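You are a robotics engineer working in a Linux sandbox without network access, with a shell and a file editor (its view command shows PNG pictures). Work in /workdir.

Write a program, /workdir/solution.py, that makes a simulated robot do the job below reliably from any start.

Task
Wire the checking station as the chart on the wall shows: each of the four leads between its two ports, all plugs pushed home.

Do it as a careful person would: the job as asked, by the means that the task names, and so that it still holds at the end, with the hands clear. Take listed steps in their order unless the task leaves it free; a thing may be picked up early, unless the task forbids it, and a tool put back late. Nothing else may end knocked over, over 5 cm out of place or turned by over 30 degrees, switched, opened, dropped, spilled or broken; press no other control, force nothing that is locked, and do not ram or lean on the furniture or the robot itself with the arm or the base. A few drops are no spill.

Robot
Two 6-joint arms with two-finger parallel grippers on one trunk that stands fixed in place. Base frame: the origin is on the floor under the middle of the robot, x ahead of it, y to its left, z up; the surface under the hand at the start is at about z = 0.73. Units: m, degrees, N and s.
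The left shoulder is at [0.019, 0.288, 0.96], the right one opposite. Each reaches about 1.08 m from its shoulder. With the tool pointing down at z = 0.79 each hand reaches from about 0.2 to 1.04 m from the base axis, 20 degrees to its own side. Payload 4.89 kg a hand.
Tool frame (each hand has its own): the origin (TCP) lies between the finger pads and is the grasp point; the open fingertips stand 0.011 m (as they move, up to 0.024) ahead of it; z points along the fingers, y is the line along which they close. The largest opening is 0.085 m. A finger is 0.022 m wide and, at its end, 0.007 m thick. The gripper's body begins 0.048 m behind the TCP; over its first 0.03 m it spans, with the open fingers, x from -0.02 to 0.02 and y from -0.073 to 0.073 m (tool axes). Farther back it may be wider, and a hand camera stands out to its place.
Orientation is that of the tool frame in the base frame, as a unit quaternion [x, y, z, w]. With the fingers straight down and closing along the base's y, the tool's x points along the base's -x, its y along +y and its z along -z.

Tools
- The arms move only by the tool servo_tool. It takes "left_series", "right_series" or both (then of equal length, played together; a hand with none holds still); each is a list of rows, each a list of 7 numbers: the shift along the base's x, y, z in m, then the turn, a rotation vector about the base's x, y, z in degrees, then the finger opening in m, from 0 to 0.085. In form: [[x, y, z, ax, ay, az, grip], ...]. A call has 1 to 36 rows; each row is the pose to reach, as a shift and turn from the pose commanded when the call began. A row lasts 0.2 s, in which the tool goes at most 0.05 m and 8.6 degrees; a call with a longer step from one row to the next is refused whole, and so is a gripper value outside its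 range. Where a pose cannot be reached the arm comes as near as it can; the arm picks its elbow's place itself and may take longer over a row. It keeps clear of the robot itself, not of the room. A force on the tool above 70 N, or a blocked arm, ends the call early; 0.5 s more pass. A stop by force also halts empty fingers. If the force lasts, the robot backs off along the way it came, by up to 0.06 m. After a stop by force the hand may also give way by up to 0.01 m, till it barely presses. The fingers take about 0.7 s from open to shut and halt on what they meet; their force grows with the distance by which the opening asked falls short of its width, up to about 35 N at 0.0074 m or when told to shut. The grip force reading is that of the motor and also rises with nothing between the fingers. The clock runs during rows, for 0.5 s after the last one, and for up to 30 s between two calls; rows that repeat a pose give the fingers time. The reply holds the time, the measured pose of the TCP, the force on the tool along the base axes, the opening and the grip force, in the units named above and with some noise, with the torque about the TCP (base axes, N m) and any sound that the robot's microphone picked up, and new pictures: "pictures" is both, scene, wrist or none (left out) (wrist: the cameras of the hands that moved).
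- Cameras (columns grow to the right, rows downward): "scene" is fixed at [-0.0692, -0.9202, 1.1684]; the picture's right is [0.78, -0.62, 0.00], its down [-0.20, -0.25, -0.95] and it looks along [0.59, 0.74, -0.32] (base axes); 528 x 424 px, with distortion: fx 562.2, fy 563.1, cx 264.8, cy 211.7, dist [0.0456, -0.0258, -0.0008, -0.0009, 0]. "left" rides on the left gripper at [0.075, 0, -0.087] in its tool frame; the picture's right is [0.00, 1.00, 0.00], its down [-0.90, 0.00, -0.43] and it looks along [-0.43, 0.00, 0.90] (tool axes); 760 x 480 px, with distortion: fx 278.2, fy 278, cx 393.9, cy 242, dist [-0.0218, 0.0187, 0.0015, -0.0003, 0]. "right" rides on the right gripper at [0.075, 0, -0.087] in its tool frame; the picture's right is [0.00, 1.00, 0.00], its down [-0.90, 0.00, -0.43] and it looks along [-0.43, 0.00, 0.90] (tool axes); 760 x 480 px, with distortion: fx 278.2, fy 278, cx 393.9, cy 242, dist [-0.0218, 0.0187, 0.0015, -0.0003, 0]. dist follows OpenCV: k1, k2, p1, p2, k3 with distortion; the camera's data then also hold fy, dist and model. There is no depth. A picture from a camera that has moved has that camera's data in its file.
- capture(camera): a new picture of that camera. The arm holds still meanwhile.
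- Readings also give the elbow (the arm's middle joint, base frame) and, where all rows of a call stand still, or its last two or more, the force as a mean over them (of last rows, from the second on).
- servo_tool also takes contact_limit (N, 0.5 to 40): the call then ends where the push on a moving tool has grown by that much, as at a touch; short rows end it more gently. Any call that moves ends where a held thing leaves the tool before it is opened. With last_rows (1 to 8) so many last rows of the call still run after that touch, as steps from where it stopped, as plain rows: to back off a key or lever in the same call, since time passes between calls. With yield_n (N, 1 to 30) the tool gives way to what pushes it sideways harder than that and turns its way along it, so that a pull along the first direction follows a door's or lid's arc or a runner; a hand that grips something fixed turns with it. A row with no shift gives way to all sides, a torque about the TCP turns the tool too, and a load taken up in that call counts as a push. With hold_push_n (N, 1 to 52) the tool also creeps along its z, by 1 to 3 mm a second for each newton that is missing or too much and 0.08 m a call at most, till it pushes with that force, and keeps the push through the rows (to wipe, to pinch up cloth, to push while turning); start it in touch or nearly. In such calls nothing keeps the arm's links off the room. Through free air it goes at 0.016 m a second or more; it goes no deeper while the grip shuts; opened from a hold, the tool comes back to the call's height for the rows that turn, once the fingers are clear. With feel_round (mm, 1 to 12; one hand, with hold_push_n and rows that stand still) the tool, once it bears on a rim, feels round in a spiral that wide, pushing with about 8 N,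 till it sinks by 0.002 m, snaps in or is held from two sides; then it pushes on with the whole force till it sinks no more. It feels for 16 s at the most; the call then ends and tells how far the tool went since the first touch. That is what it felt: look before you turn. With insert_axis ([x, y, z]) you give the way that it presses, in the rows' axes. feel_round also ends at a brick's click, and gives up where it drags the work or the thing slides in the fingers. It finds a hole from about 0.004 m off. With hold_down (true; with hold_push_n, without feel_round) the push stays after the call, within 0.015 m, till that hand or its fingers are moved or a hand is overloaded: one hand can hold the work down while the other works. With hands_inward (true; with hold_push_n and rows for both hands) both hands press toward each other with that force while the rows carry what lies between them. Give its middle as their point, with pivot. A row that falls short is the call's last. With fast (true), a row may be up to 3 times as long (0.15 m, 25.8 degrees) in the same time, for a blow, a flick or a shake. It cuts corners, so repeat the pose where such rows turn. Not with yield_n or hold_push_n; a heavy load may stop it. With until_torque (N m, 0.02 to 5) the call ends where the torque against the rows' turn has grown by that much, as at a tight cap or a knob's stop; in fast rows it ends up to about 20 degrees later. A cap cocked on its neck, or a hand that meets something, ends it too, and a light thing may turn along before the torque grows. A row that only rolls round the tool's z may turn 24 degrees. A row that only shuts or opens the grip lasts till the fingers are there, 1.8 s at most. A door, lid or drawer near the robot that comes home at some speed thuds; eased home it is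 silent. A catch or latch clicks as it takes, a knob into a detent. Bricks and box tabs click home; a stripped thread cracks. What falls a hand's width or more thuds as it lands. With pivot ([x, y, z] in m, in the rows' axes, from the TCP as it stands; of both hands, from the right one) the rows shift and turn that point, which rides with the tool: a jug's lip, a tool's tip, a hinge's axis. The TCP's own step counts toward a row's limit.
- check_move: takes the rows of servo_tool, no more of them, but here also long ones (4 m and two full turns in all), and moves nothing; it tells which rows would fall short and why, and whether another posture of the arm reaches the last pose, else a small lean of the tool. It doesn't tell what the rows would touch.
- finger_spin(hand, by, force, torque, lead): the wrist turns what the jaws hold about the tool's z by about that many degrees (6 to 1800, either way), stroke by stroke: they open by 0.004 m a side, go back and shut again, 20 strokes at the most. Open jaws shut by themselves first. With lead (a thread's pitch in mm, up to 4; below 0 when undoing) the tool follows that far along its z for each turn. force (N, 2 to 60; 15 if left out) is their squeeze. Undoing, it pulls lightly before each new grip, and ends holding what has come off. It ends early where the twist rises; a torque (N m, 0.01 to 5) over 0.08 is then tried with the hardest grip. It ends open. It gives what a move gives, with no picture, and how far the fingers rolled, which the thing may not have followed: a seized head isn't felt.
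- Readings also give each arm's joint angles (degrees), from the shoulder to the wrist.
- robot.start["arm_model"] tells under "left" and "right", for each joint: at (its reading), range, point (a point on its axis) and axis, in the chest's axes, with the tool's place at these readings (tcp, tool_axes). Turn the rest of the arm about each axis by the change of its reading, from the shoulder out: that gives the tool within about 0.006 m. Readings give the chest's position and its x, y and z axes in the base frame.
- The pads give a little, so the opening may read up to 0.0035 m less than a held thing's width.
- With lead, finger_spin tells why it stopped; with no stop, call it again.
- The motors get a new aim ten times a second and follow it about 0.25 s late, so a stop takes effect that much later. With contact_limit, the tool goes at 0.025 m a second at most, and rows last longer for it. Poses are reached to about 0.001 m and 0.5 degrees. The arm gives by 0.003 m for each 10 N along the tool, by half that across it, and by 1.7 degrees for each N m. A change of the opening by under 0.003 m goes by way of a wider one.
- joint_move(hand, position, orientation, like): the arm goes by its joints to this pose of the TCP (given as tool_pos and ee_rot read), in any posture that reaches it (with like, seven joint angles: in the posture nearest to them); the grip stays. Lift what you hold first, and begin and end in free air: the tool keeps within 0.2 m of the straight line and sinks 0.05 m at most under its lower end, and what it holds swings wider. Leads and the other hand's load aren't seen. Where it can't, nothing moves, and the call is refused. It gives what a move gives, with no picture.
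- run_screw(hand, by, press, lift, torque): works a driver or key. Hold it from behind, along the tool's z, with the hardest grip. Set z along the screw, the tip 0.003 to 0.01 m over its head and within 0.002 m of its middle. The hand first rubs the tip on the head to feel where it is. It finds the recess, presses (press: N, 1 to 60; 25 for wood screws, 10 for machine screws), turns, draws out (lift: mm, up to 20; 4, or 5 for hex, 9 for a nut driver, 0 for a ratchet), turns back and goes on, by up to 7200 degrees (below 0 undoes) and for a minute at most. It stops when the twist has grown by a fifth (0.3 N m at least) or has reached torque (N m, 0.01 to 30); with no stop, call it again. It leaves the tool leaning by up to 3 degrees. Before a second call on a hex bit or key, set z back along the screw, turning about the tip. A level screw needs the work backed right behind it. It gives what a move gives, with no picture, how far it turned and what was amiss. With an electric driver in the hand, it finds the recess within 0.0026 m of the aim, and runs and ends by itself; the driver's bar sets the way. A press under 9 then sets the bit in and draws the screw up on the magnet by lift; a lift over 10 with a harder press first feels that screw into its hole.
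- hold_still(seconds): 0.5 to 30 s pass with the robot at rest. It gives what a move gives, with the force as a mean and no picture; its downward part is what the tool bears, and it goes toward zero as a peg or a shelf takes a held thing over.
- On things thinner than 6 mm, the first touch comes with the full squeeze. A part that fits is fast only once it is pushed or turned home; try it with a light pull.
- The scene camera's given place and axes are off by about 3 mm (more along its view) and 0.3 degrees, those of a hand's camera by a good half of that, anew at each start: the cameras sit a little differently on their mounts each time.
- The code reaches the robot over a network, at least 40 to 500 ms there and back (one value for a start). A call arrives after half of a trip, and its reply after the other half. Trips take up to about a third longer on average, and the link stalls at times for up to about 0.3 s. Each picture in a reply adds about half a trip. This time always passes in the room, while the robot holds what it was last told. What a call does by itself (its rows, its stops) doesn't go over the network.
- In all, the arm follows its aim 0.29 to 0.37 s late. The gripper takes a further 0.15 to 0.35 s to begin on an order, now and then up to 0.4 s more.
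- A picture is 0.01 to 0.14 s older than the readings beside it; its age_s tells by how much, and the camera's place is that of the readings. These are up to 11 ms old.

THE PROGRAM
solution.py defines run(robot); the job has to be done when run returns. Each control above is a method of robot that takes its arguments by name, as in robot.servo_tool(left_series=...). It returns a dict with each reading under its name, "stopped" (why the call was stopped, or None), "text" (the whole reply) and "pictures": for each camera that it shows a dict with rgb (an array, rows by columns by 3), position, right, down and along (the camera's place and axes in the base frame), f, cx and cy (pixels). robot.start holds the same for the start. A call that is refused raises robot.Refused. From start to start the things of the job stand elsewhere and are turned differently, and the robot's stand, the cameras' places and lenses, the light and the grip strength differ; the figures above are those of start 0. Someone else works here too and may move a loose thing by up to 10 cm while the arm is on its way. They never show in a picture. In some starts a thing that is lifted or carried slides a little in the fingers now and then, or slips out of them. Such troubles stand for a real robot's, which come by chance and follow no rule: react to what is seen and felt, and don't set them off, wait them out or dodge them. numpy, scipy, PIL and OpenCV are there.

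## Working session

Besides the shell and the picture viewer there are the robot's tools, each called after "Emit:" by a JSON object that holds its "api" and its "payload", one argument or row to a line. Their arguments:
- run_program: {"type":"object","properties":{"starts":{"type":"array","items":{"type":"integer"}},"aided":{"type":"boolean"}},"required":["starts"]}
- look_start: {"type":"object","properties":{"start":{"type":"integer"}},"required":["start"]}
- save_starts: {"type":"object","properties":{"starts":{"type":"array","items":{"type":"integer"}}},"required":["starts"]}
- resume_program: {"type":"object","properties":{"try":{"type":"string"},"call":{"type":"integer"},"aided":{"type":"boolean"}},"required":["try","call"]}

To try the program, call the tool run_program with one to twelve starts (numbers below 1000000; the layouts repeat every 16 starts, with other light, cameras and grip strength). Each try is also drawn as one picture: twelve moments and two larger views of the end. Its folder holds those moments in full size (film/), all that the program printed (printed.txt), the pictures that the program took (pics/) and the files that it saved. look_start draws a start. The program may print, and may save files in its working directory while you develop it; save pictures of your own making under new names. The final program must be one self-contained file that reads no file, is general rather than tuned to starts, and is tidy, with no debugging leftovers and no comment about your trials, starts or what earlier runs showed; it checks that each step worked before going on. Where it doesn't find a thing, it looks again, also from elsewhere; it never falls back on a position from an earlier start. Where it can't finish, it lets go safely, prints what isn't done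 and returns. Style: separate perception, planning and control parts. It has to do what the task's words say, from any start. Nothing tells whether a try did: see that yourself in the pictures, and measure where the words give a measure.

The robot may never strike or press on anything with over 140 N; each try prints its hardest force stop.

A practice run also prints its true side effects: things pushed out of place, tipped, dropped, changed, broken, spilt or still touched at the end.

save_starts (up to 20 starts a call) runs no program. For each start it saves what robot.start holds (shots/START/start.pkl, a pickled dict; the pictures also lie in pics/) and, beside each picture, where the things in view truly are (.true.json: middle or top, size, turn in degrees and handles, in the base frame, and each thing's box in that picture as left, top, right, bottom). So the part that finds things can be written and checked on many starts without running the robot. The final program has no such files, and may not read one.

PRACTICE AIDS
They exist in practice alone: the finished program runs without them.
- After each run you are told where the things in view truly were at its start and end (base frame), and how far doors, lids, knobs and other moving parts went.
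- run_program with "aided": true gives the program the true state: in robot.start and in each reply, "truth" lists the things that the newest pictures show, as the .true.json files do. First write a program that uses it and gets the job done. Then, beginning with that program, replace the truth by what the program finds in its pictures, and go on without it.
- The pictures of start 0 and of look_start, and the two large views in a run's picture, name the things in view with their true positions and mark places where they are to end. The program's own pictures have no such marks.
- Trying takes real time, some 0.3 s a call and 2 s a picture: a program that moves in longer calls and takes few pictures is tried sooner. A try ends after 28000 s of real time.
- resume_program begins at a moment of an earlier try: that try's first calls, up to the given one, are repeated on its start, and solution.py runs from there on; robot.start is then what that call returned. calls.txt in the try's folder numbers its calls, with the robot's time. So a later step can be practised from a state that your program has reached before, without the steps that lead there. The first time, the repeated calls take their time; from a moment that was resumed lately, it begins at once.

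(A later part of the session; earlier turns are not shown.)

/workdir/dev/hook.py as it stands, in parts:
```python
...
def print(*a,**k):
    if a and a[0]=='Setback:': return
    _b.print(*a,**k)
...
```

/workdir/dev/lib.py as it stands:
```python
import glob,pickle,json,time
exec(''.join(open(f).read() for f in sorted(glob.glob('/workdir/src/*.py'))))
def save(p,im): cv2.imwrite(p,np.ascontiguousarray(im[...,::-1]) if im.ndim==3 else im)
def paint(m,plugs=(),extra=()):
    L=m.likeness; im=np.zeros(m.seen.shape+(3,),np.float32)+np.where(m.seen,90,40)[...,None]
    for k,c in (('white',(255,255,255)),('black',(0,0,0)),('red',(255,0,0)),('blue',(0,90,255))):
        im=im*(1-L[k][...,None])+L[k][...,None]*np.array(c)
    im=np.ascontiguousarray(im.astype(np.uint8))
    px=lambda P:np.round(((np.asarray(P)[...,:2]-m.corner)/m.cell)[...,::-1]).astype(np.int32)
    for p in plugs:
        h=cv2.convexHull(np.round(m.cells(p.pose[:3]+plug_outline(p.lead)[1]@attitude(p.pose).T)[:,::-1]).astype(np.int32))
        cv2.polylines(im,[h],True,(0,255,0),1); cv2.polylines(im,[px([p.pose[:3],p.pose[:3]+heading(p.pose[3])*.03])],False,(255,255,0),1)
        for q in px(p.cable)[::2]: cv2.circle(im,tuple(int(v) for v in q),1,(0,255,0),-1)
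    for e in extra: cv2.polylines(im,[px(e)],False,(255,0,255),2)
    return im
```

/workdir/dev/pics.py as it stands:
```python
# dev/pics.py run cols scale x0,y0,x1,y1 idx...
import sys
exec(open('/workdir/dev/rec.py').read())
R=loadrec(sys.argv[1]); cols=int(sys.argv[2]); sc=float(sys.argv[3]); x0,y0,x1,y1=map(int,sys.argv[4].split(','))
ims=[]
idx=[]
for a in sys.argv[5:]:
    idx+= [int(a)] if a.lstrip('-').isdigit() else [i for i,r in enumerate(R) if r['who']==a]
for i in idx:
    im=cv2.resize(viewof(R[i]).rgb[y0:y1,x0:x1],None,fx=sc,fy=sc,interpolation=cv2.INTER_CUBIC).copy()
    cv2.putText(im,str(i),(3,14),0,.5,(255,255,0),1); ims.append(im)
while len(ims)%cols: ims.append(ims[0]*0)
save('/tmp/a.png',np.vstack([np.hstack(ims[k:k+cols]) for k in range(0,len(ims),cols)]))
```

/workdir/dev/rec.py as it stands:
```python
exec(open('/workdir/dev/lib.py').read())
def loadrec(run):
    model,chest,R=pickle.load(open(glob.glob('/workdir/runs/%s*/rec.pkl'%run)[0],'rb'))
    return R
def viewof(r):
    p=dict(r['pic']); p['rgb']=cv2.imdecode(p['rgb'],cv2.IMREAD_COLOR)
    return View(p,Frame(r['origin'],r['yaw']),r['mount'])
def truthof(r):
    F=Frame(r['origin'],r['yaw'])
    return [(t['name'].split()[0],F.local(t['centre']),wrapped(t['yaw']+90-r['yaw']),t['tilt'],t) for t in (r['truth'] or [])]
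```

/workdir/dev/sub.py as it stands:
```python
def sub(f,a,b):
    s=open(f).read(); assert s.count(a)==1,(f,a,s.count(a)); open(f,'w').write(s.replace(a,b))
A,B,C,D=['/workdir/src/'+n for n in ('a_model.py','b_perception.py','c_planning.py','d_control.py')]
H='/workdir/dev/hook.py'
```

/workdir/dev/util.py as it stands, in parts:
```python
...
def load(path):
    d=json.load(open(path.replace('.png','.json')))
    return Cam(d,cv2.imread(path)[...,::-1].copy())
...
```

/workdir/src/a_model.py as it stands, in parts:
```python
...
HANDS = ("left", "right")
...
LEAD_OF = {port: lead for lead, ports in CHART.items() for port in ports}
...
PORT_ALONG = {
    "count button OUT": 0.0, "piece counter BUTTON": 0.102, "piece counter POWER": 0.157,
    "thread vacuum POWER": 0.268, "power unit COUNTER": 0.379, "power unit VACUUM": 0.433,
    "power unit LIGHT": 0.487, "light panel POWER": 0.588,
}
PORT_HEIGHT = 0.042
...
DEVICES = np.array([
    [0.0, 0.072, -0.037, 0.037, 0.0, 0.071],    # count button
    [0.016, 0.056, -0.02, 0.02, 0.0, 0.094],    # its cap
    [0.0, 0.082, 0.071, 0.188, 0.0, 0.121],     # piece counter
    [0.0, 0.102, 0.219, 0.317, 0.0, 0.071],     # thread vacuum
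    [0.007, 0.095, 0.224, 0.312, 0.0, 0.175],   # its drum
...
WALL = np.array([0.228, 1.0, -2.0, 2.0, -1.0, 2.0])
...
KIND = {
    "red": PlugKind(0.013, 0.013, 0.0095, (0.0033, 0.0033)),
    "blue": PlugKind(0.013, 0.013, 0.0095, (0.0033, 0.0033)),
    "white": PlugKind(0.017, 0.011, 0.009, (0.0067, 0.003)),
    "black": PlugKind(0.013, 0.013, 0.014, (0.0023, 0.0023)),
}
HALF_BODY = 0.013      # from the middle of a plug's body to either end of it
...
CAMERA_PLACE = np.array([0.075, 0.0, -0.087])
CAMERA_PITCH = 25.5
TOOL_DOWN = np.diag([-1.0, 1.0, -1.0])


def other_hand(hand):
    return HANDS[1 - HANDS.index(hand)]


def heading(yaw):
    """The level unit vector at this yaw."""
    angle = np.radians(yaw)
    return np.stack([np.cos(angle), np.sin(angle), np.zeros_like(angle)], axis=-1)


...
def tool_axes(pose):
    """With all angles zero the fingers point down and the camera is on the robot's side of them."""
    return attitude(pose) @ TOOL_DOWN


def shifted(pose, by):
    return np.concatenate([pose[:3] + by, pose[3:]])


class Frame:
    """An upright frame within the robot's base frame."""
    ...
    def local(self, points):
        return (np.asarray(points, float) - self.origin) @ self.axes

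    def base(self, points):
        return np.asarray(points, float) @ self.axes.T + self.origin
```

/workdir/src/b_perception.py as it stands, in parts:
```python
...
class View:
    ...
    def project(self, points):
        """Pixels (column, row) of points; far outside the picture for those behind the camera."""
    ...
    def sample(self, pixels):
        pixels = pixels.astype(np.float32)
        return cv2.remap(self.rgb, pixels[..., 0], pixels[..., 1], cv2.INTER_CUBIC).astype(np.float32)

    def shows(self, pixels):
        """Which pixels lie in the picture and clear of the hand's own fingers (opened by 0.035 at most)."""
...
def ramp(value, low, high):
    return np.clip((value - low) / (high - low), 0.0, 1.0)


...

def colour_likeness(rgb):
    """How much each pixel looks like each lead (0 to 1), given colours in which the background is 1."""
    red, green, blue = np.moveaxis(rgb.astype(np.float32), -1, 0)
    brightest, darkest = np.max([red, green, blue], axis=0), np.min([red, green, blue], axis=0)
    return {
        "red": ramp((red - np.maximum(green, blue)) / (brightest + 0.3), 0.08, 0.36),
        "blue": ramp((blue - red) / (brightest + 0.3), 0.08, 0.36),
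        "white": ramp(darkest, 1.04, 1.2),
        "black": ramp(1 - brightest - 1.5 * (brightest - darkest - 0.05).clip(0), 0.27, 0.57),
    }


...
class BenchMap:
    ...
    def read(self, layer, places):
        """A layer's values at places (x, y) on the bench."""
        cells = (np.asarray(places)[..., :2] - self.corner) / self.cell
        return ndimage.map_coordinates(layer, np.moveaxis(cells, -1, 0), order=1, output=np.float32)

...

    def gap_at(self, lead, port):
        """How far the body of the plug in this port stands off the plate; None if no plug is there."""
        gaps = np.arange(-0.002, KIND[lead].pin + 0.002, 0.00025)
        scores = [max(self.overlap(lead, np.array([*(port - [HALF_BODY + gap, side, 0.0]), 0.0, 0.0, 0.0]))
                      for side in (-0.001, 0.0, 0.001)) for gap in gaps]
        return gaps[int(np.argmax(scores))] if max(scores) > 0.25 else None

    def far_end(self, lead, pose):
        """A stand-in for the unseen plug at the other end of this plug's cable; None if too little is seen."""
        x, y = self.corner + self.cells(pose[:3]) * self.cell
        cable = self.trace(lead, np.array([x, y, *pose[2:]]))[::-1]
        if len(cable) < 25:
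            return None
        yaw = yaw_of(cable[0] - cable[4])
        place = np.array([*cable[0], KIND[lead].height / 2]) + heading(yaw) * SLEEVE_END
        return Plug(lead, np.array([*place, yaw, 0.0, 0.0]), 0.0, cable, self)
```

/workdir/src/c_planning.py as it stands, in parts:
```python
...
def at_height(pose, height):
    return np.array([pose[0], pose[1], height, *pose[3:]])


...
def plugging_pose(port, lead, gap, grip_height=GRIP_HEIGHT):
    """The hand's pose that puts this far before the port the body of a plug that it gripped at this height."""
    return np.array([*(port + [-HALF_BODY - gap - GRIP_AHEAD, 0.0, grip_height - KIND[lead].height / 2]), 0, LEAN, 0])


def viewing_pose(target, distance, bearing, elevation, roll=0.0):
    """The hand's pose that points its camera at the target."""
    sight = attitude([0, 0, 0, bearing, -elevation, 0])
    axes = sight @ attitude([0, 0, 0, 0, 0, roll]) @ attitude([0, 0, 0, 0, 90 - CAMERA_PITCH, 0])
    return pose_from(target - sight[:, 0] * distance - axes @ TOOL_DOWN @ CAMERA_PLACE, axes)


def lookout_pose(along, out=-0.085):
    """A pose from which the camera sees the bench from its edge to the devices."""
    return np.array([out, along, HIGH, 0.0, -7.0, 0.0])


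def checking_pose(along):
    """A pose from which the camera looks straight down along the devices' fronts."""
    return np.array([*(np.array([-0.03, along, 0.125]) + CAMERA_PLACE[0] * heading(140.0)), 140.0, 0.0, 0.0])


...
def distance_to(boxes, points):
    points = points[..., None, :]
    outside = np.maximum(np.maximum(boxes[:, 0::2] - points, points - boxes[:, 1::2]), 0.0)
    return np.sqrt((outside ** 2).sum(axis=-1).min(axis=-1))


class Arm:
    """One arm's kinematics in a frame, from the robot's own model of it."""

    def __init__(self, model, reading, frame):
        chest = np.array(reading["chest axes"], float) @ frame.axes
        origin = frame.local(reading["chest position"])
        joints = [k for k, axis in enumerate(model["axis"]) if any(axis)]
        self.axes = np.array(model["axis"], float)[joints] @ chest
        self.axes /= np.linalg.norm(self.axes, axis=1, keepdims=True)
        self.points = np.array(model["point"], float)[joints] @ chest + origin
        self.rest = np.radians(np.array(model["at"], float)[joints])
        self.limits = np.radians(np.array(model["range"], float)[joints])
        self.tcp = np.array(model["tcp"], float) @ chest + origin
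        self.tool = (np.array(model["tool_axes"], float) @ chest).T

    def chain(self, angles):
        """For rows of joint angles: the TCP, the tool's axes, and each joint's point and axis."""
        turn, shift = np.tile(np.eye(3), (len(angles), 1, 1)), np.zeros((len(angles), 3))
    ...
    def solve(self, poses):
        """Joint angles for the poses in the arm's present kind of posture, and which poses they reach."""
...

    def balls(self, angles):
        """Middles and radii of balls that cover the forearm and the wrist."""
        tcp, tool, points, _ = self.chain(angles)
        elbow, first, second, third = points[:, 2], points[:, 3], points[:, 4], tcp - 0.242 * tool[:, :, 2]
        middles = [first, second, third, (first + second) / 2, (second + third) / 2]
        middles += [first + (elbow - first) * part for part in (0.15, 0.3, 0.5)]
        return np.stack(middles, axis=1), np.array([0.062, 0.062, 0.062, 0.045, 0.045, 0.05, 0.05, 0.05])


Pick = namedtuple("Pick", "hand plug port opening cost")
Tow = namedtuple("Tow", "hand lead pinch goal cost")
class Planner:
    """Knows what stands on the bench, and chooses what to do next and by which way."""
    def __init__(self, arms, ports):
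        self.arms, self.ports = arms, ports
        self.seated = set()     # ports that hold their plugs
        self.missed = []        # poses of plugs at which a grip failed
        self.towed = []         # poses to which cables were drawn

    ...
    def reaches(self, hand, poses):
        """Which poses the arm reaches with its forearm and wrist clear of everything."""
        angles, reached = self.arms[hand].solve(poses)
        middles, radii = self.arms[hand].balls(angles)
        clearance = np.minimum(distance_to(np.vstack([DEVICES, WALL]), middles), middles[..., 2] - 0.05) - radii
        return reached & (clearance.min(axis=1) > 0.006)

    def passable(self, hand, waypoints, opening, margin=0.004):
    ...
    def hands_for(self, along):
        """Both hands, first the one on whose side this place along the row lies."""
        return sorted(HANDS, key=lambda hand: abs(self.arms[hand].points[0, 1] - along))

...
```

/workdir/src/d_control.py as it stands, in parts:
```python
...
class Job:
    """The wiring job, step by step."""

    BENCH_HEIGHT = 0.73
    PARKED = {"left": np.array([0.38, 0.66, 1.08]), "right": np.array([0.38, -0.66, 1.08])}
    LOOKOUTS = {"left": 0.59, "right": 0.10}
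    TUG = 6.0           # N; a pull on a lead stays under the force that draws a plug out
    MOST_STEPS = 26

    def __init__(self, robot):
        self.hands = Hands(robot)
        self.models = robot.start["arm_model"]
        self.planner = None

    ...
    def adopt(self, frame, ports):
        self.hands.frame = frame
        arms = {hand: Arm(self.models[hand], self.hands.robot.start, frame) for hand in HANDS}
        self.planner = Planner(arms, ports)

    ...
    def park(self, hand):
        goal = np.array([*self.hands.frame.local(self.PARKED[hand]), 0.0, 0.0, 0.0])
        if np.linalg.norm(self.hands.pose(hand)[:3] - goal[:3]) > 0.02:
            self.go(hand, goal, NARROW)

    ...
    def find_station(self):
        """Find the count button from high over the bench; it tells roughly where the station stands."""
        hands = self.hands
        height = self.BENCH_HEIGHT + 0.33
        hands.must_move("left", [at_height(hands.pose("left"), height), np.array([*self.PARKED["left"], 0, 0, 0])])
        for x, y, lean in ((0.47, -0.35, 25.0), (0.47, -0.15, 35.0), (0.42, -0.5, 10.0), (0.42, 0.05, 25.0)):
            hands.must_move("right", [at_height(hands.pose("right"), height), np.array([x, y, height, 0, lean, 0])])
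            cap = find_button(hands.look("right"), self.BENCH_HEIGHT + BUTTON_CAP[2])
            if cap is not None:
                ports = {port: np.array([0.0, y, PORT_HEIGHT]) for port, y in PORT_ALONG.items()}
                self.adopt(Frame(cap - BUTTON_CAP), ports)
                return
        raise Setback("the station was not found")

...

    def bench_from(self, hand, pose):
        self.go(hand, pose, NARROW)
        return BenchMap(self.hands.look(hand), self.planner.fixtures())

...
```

```bash
cd /workdir && python3 - <<'E'
exec(open('/workdir/dev/sub.py').read())
sub(A,'''TOOL_DOWN = np.diag([-1.0, 1.0, -1.0])
''','''TOOL_DOWN = np.diag([-1.0, 1.0, -1.0])

# In the robot's base frame: where an idle hand waits, and a box round the trunk.
PARKED = {"left": np.array([0.38, 0.66, 1.08]), "right": np.array([0.38, -0.66, 1.08])}
TRUNK = np.array([[-1.0, 0.09, -0.3, 0.3, 0.0, 1.0]])
''')
sub(C,'''class Arm:
''','''def distance_to_rod(start, end, points):
    rod = end - start
    part = np.clip(((points - start) * rod).sum(axis=-1) / (rod * rod).sum(axis=-1), 0.0, 1.0)
    return np.linalg.norm(points - start - part[..., None] * rod, axis=-1)


class Arm:
''')
sub(C,'''    def __init__(self, model, reading, frame):
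        chest''','''    def __init__(self, hand, reading, frame):
        model, self.frame = reading["arm_model"][hand], frame
        chest''')
sub(C,'''        self.tool = (np.array(model["tool_axes"], float) @ chest).T
''','''        self.tool = (np.array(model["tool_axes"], float) @ chest).T
        self.parked = np.array([*frame.local(PARKED[hand]), 0.0, 0.0, 0.0])
        self.parked_joints = self.chain(self.solve(self.parked[None])[0])[2][0]
''')
s=open(C).read(); i=s.index("    def balls(self"); j=s.index("Pick = namedtuple")
s=s[:i]+'''    def is_free(self, angles, other):
        """Whether the links keep off the bench, the devices, the wall, the robot itself and its parked other arm."""
        tcp, tool, joints, _ = self.chain(angles)
        shoulder, elbow, first, second = (joints[:, k, None] for k in (1, 2, 3, 4))
        hand = tcp[:, None] + np.array([[0, 0, -0.03], [0, 0, -0.09], CAMERA_PLACE]) @ tool.transpose(0, 2, 1)
        third = tcp[:, None] - 0.242 * tool[:, None, :, 2]
        forearm = first + (elbow - first) * np.array([0.15, 0.3, 0.5, 0.75, 1.0])[:, None]
        balls = np.hstack([hand, first, second, third, (first + second) / 2, (second + third) / 2, forearm])
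        radii = np.array([0.04, 0.05, 0.025, 0.062, 0.062, 0.062, 0.045, 0.045, 0.05, 0.05, 0.05, 0.05, 0.06])
        room = np.minimum(distance_to(np.vstack([DEVICES, WALL]), balls), balls[..., 2] - 0.05) - radii
        column = self.points[0], self.points[0] - [0.0, 0.0, 0.3]
        own = np.minimum(distance_to_rod(shoulder, elbow, balls), distance_to_rod(*column, balls)) - radii
        trunk = distance_to(TRUNK, self.frame.base(balls)) - radii
        idle = np.min([distance_to_rod(*other.parked_joints[k:k + 2], balls) for k in range(5)], axis=0) - radii
        return ((room[:, 3:].min(axis=1) > 0.006) & (own[:, :8].min(axis=1) > 0.083)
                & (trunk[:, :8].min(axis=1) > 0.0) & (idle.min(axis=1) > 0.09))


'''+s[j:]
open(C,'w').write(s)
sub(C,'''        """Which poses the arm reaches with its forearm and wrist clear of everything."""
        angles, reached = self.arms[hand].solve(poses)
        middles, radii = self.arms[hand].balls(angles)
        clearance = np.minimum(distance_to(np.vstack([DEVICES, WALL]), middles), middles[..., 2] - 0.05) - radii
        return reached & (clearance.min(axis=1) > 0.006)
''','''        """Which poses the arm reaches with its links clear of everything."""
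        angles, reached = self.arms[hand].solve(poses)
        return reached & self.arms[hand].is_free(angles, self.arms[other_hand(hand)])
''')
sub(D,'''    PARKED = {"left": np.array([0.38, 0.66, 1.08]), "right": np.array([0.38, -0.66, 1.08])}
''','')
sub(D,'''        self.models = robot.start["arm_model"]
''','')
sub(D,"Arm(self.models[hand], self.hands.robot.start, frame)","Arm(hand, self.hands.robot.start, frame)")
sub(D,"        goal = np.array([*self.hands.frame.local(self.PARKED[hand]), 0.0, 0.0, 0.0])\n","        goal = self.planner.arms[hand].parked\n")
sub(D,'self.PARKED["left"]','PARKED["left"]')
E
cat > /tmp/t.py <<'E'
exec(open('/workdir/dev/lib.py').read())
import collections
out,_,_=pickle.load(open('/workdir/runs/010_start6/out.pkl','rb'))
st=pickle.load(open('/workdir/shots/6/start.pkl','rb'))
def planner(o):
    fr=Frame(o); return Planner({h:Arm(h,st,fr) for h in HANDS},{p:np.array([0,y,PORT_HEIGHT]) for p,y in PORT_ALONG.items()}),fr
P,fr=planner((0.9,0,0.6))
c=collections.Counter()
for h,p,n,t in out:
    q=p.copy(); q[:3]=fr.local(p[:3]); ok=bool(P.reaches(h,q[None])[0]); c[ok,'every' in t]+=1
    if ok and 'every' not in t: print(h,p.round(3),t[:100])
print(c)
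for x in (.505,.555,.605,.705):
  for y in (-.28,-.33,-.38,-.43):
    P,fr=planner((x,y,.73)); s=''
    for hand,along in (("right", 0.13), ("left", 0.47)):
      s+=''.join('x' if P.reaches(hand,viewing_pose(np.array([0,along,.042]),.205,*a)[None])[0] else '.' for a in [(0, 48, 0), (-30, 32, 20), (0, 24, 0), (30, 32, -20)])+' '
    for hand in HANDS:
      s+=hand[0]+':'+''.join('x' if P.reaches(hand,np.array([plugging_pose(P.ports[p],LEAD_OF[p],.025),plugging_pose(P.ports[p],LEAD_OF[p],0),at_height(plugging_pose(P.ports[p],LEAD_OF[p],.025),.088)])).all() else '.' for p in PORT_ALONG)+' '
    s+=''.join('x' if P.reaches(h,p[None])[0] else '.' for h,p in [('left',lookout_pose(.59)),('right',lookout_pose(.1))]+[(P.hands_for(a)[0],lookout_pose(a,o)) for a,o in ((0.345, -0.03), (0.78, 0.04), (-0.08, 0.04))]+[(P.hands_for(a)[0],checking_pose(a)) for a in (0.05, 0.21, 0.43, 0.56)])
    print(x,y,s)
E
python3 /tmp/t.py; python3 dev/pics.py 009_start6 2 1.2 130,0,660,330 inspect
```

```text
Counter({(True, True): 584, (False, False): 82, (False, True): 34})
0.505 -0.28 xxxx xxxx l:xxxxxxxx r:xxxxxxxx xxxxxxxxx
0.505 -0.33 xxxx xxxx l:xxxxxxxx r:xxxxxxxx xxxxxxxxx
0.505 -0.38 xxxx xxxx l:.xxxxxxx r:xxxxxxxx xxxxxxxxx
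0.505 -0.43 xx.. xxxx l:.xxxxxxx r:xxxxxxxx xxxxxxxxx
0.555 -0.28 xxxx xxxx l:xxxxxxxx r:xxxxxxxx xxxxxxxxx
0.555 -0.33 xxxx xxxx l:xxxxxxxx r:xxxxxxxx xxxxxxxxx
0.555 -0.38 xxxx xxxx l:xxxxxxxx r:xxxxxxxx xxxxxxxxx
0.555 -0.43 xxxx xxxx l:.xxxxxxx r:xxxxxxxx xxxxxxxxx
0.605 -0.28 xxxx xxxx l:xxxxxxxx r:xxxxxxxx xxxxxxxxx
0.605 -0.33 xxxx xxxx l:xxxxxxxx r:xxxxxxxx xxxxxxxxx
0.605 -0.38 xxxx xxxx l:xxxxxxxx r:xxxxxxxx xxxxxxxxx
0.605 -0.43 xxxx xxxx l:.xxxxxxx r:xxxxxxxx xxxxxxxxx
0.705 -0.28 xxxx xxxx l:xxxxxxxx r:xxxxxxxx xxxxxxxxx
0.705 -0.33 xxxx xxxx l:xxxxxxxx r:xxxxxxxx xxxxxxxxx
0.705 -0.38 xxxx xxxx l:.xxxxxxx r:xxxxxxxx xxxxxxxxx
0.705 -0.43 xxxx xxxx l:.xxxxxxx r:xxxxxxxx xxxxxxxxx
```

View /tmp/a.png

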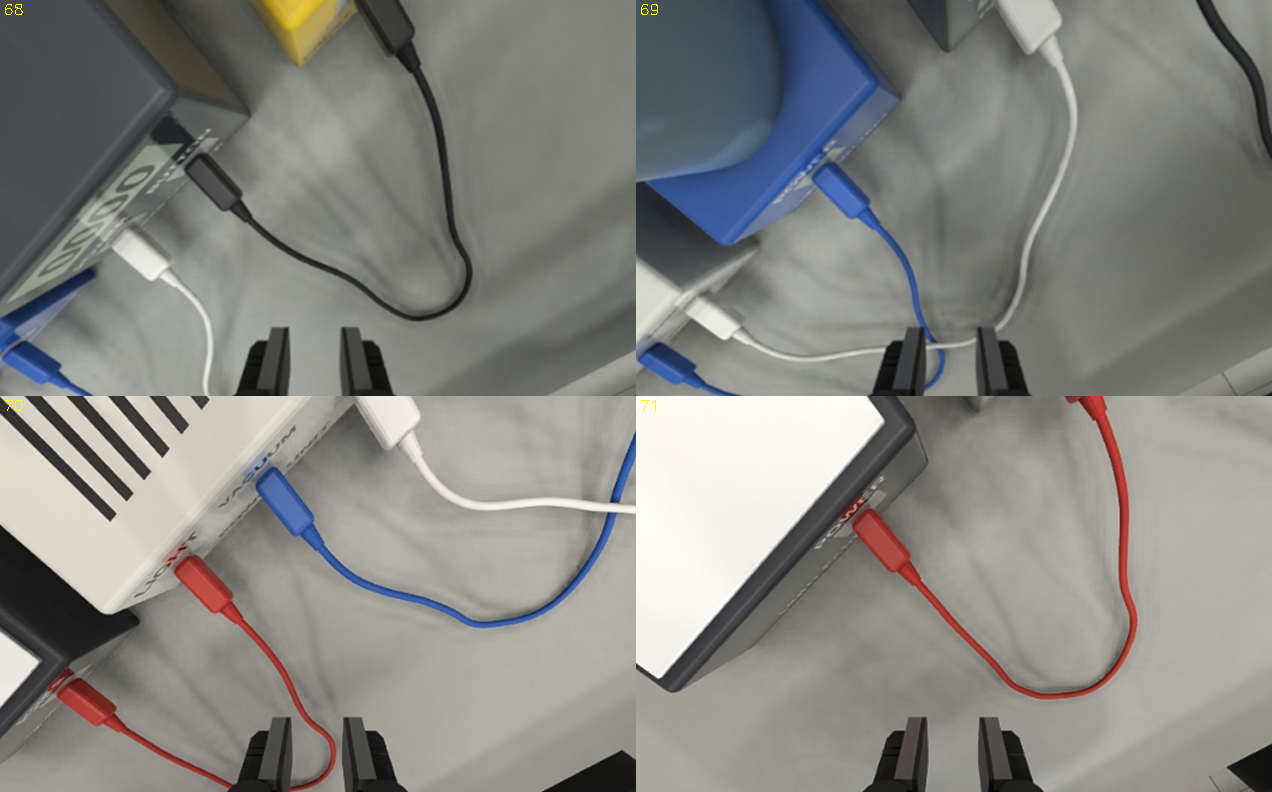

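```bash
cd /workdir && python3 - <<'E'
exec(open('/workdir/dev/sub.py').read())
s=open(B).read(); i=s.index("    def gap_at("); j=s.index("    def far_end("); s=s[:i]+s[j:]; open(B,'w').write(s)
sub(B,'''def colour_likeness(rgb):''','''def plug_gap(view, lead, port):
    """How far the plug in a port stands off the plate, by where its body ends in a view from above; else None."""
    step, span = 0.0005, 7
    x, y = np.meshgrid(np.arange(-0.045, -0.013, step), np.arange(-0.018, 0.0181, step), indexing="ij")
    pixels = view.project(port + np.stack([x, y, np.full_like(x, KIND[lead].height / 2 - 0.002)], axis=-1))
    rgb, inner = view.sample(pixels), np.abs(y[0]) < 0.014
    beside = ndimage.median_filter(np.median(rgb[:, ~inner], axis=1, keepdims=True), (15, 1, 1), mode="nearest")
    contrast = np.median(rgb[(x > -0.023) & (np.abs(y) < 0.004)], axis=0) - beside
    share = ((rgb - beside) * contrast).sum(axis=-1) / np.maximum((contrast ** 2).sum(axis=-1), 1.0)
    width = ramp(share[:, inner], 0.3, 0.7).sum(axis=1) * step
    rise = np.convolve(width, np.repeat([1.0, -1.0], span) / span, "valid")
    if not view.shows(pixels).all() or rise.max() < 0.003 or np.median(np.linalg.norm(contrast, axis=-1)) < 15:
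        return None
    return -2 * HALF_BODY - (x[rise.argmax() + span, 0] - step / 2)


def colour_likeness(rgb):''')
sub(C,'''    """A pose from which the camera looks straight down along the devices' fronts."""
    return np.array([*(np.array([-0.03, along, 0.125]) + CAMERA_PLACE[0] * heading(140.0)), 140.0, 0.0, 0.0])''',
'''    """A pose from which the camera looks straight down on the seated plugs, the fingers away from the devices."""
    pose = np.array([-2 * HALF_BODY, along, 0.225, 140.0, -15.0, 0.0])
    return shifted(pose, -tool_axes(pose) @ CAMERA_PLACE)''')
E
cat > /tmp/t.py <<'E'
exec(open('/workdir/dev/rec.py').read())
import sys
for run in sys.argv[1:]:
  R=loadrec(run); s=''
  for r in R:
    if r['who']=='inspect':
        v=viewof(r)
        for p,pl in r['ports'].items():
            if abs(pl[1]-v.position[1])<.07:
                g=[plug_gap(v,LEAD_OF[p],pl+[d,dy,0]) for d,dy in ((0,0),(.004,0),(0,.027))]
                s+=' %s:%s'%(LEAD_OF[p][:3],'/'.join('-' if x is None else '%.1f'%(x*1e3) for x in g))
  print(run,s)
E
python3 /tmp/t.py 009_start2 009_start3 009_start4 009_start6; cp /tmp/t.py dev/gaps.py; grep -v '^   #\|truth' runs/009_start2/log.txt | sed -n '/thread vacuum\|TOW.*blue/,$p' | tail -42 | cut -c1-200
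```

```text
009_start2  bla:-/-/-6.8 bla:1.2/5.2/0.7 whi:-/-/- blu:1.2/5.2/- whi:-/-/5.7 blu:0.7/4.7/5.7 red:1.2/5.2/- red:1.2/5.2/-4.8
009_start3  bla:-/-/-7.3 bla:1.2/5.2/0.7 whi:-/-/-7.8 blu:0.7/4.7/- whi:-/-/9.2 blu:1.2/5.2/4.7 red:1.7/5.7/- red:0.7/4.7/-
009_start4  bla:-/-/1.7 bla:1.2/5.2/1.2 whi:-/-/-7.3 blu:1.2/5.2/- whi:-/-/-4.3 blu:1.2/5.2/5.7 red:1.7/5.7/- red:1.7/5.7/-4.8
009_start6  bla:-/-/5.2 bla:2.2/6.2/2.2 whi:-/-/- blu:2.2/6.2/- whi:-/-/5.2 blu:0.2/4.2/- red:0.7/4.7/- red:1.2/5.2/-6.3
look_closely (0.1s) white(-0.100,0.256,28 q0.74 n82)
take (0.2s) 0.0286
insert (0.1s) done
survey (8.4s) black(-0.219,0.290,96 q0.77 n84) black(-0.183,-0.062,275 q0.81 n84) blue(-0.320,0.459,161 q0.00 n72)
next_step (0.1s) PICK right black(-0.219,0.290,96 q0.77 n84) -> piece counter BUTTON open 0.025
look_closely (0.1s) black(-0.218,0.288,96 q0.76 n84)
take (0.2s) 0.028
insert (0.1s) done
survey (5.3s) black(-0.182,-0.064,292 q0.81 n83) blue(-0.321,0.457,164 q0.00 n72)
next_step (0.0s) PICK right black(-0.182,-0.064,292 q0.81 n83) -> count button OUT open 0.025
look_closely (0.1s) black(-0.182,-0.065,292 q0.84 n83)
take (0.2s) 0.0285
insert (0.1s) done
survey (13.9s) blue(-0.320,0.460,160 q0.00 n72)
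next_step (10.5s) TOW left blue [-0.281, 0.447, -11.305] -> [-0.181, 0.447, -3.25] cost 0.17
tow (0.1s) done
survey (4.5s) blue(-0.315,0.428,141 q0.00 n75)
next_step (7.9s) TOW left blue [-0.284, 0.402, -26.448] -> [-0.184, 0.402, -6.419] cost 0.17
SETBACK in tow the fingers did not close on the blue cable
survey (4.3s) blue(-0.317,0.419,152 q0.00 n73)
next_step (1.0s) TOW left blue [-0.281, 0.4, -18.5] -> [-0.189, 0.362, -23.377] cost 0.17
tow (0.1s) done
survey (2.0s) blue(-0.310,0.379,182 q0.83 n84)
next_step (0.1s) PICK right blue(-0.310,0.379,182 q0.83 n84) -> thread vacuum POWER open 0.025
SETBACK in look_closely the blue plug is not where it was seen
SETBACK in take the blue plug is not where it was seen
survey (1.9s) blue(-0.308,0.378,180 q0.83 n84)
next_step (0.0s) PICK right blue(-0.308,0.378,180 q0.83 n84) -> thread vacuum POWER open 0.025
SETBACK in look_closely the blue plug is not where it was seen
SETBACK in take the blue plug is not where it was seen
survey (1.6s) blue(-0.308,0.378,179 q0.83 n84)
next_step (3.3s) TOW right blue [-0.263, 0.365, -24.486] -> [-0.21, 0.235, -62.162] cost 0.25
SETBACK in tow the fingers did not close on the blue cable
survey (2.1s) blue(-0.309,0.378,180 q0.83 n84)
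next_step (0.9s) TOW right blue [-0.258, 0.361, -25.666] -> [-0.128, 0.307, -24.273] cost 0.26
tow (0.1s) done
survey (1.7s) blue(-0.230,0.265,194 q0.75 n84)
next_step (0.0s) PICK right blue(-0.230,0.265,194 q0.75 n84) -> thread vacuum POWER open 0.025
look_closely (0.1s) blue(-0.230,0.265,196 q0.85 n84)
take (0.2s) 0.0284
insert (0.2s) done
inspect (1.2s) {'count button OUT': np.float64(0.3), 'piece counter BUTTON': None, 'piece counter POWER': np.float64(3.0), 'thread vacuum POWER': np.float64(1.3), 'power unit VACUUM': np.float64(0.5),
```

```bash
cd /workdir && cat > dev/maps.py <<'E'
# dev/maps.py run cols idx... : rectified survey views with truth
import sys
exec(open('/workdir/dev/rec.py').read())
R=loadrec(sys.argv[1]); cols=int(sys.argv[2]); ims=[]
S=[i for i,r in enumerate(R) if r['who']=='bench_from']
groups=[]
for i in S:
    if groups and groups[-1][-1]==i-1: groups[-1].append(i)
    else: groups.append([i])
sel=[int(a) for a in sys.argv[3:]] or range(len(groups))
c=.0019 if cols>2 else .0017 if cols==2 else .001
for g in sel:
    G=groups[g]; x,y=np.meshgrid(np.arange(.06,-.37,-c),np.arange(.86,-.22,-c),indexing='ij'); im=np.zeros(x.shape+(3,),np.uint8)
    for i in G[:2]:
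        v=viewof(R[i]); raw=v.sample(v.project(np.stack([x,y,x*0+.003],-1))).clip(0,255).astype(np.uint8)
        m=(y>.345)==(R[i]['hand']=='left'); im[m]=raw[m]
    px=lambda p:(int((.86-p[1])/c),int((.06-p[0])/c))
    st=R[G[-1]+1]['step'] if G[-1]+1<len(R) else None
    if st and st[0]=='tow': cv2.arrowedLine(im,px(st[2]),px(st[3]),(255,0,255),1,tipLength=.1)
    if st and st[0]=='pick': cv2.circle(im,px(st[2]),12,(0,255,0),1)
    cv2.putText(im,'%d (%d)'%(g,G[0]),(3,im.shape[0]-5),0,.5,(255,255,0),1); ims.append(im)
while len(ims)%cols: ims.append(ims[0]*0)
save('/tmp/a.png',np.vstack([np.hstack(ims[k:k+cols]) for k in range(0,len(ims),cols)])); print(len(groups))
E
python3 dev/maps.py 009_start2 2 0 1 2 3 4 5 6 7 10 11
```

```text
Traceback (most recent call last):
  File "/workdir/dev/maps.py", line 13, in <module>
    G=groups[g]; x,y=np.meshgrid(np.arange(.06,-.37,-c),np.arange(.86,-.22,-c),indexing='ij'); im=np.zeros(x.shape+(3,),np.uint8)
      ~~~~~~^^^
IndexError: list index out of range
```

View /tmp/a.png

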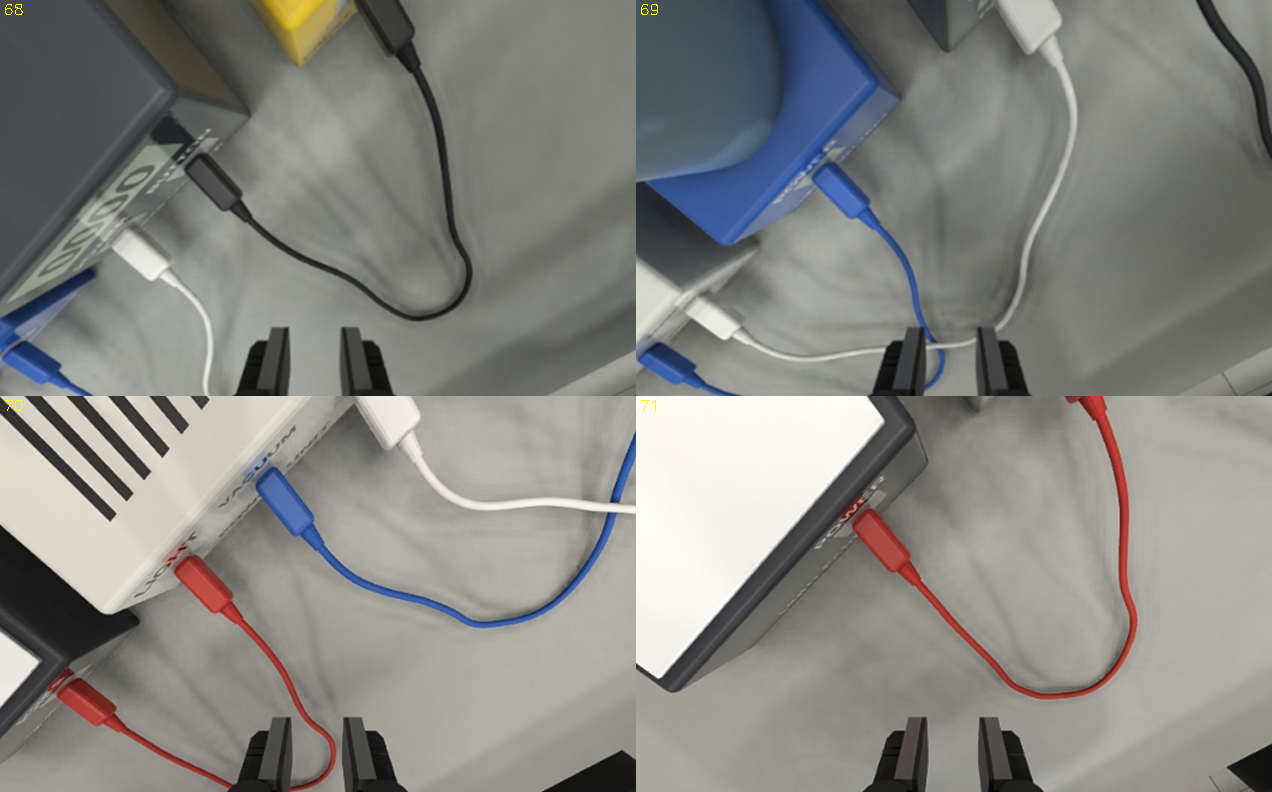

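```bash
cd /workdir && sed -i "s/if groups and groups\[-1\]\[-1\]==i-1:/if groups and groups[-1][-1]==i-1 and R[i]['step'] is R[i-1]['step']:/" dev/maps.py && python3 dev/maps.py 009_start2 2 0 1 2 3 4 5 6 7 10 11
```

```text
18
```

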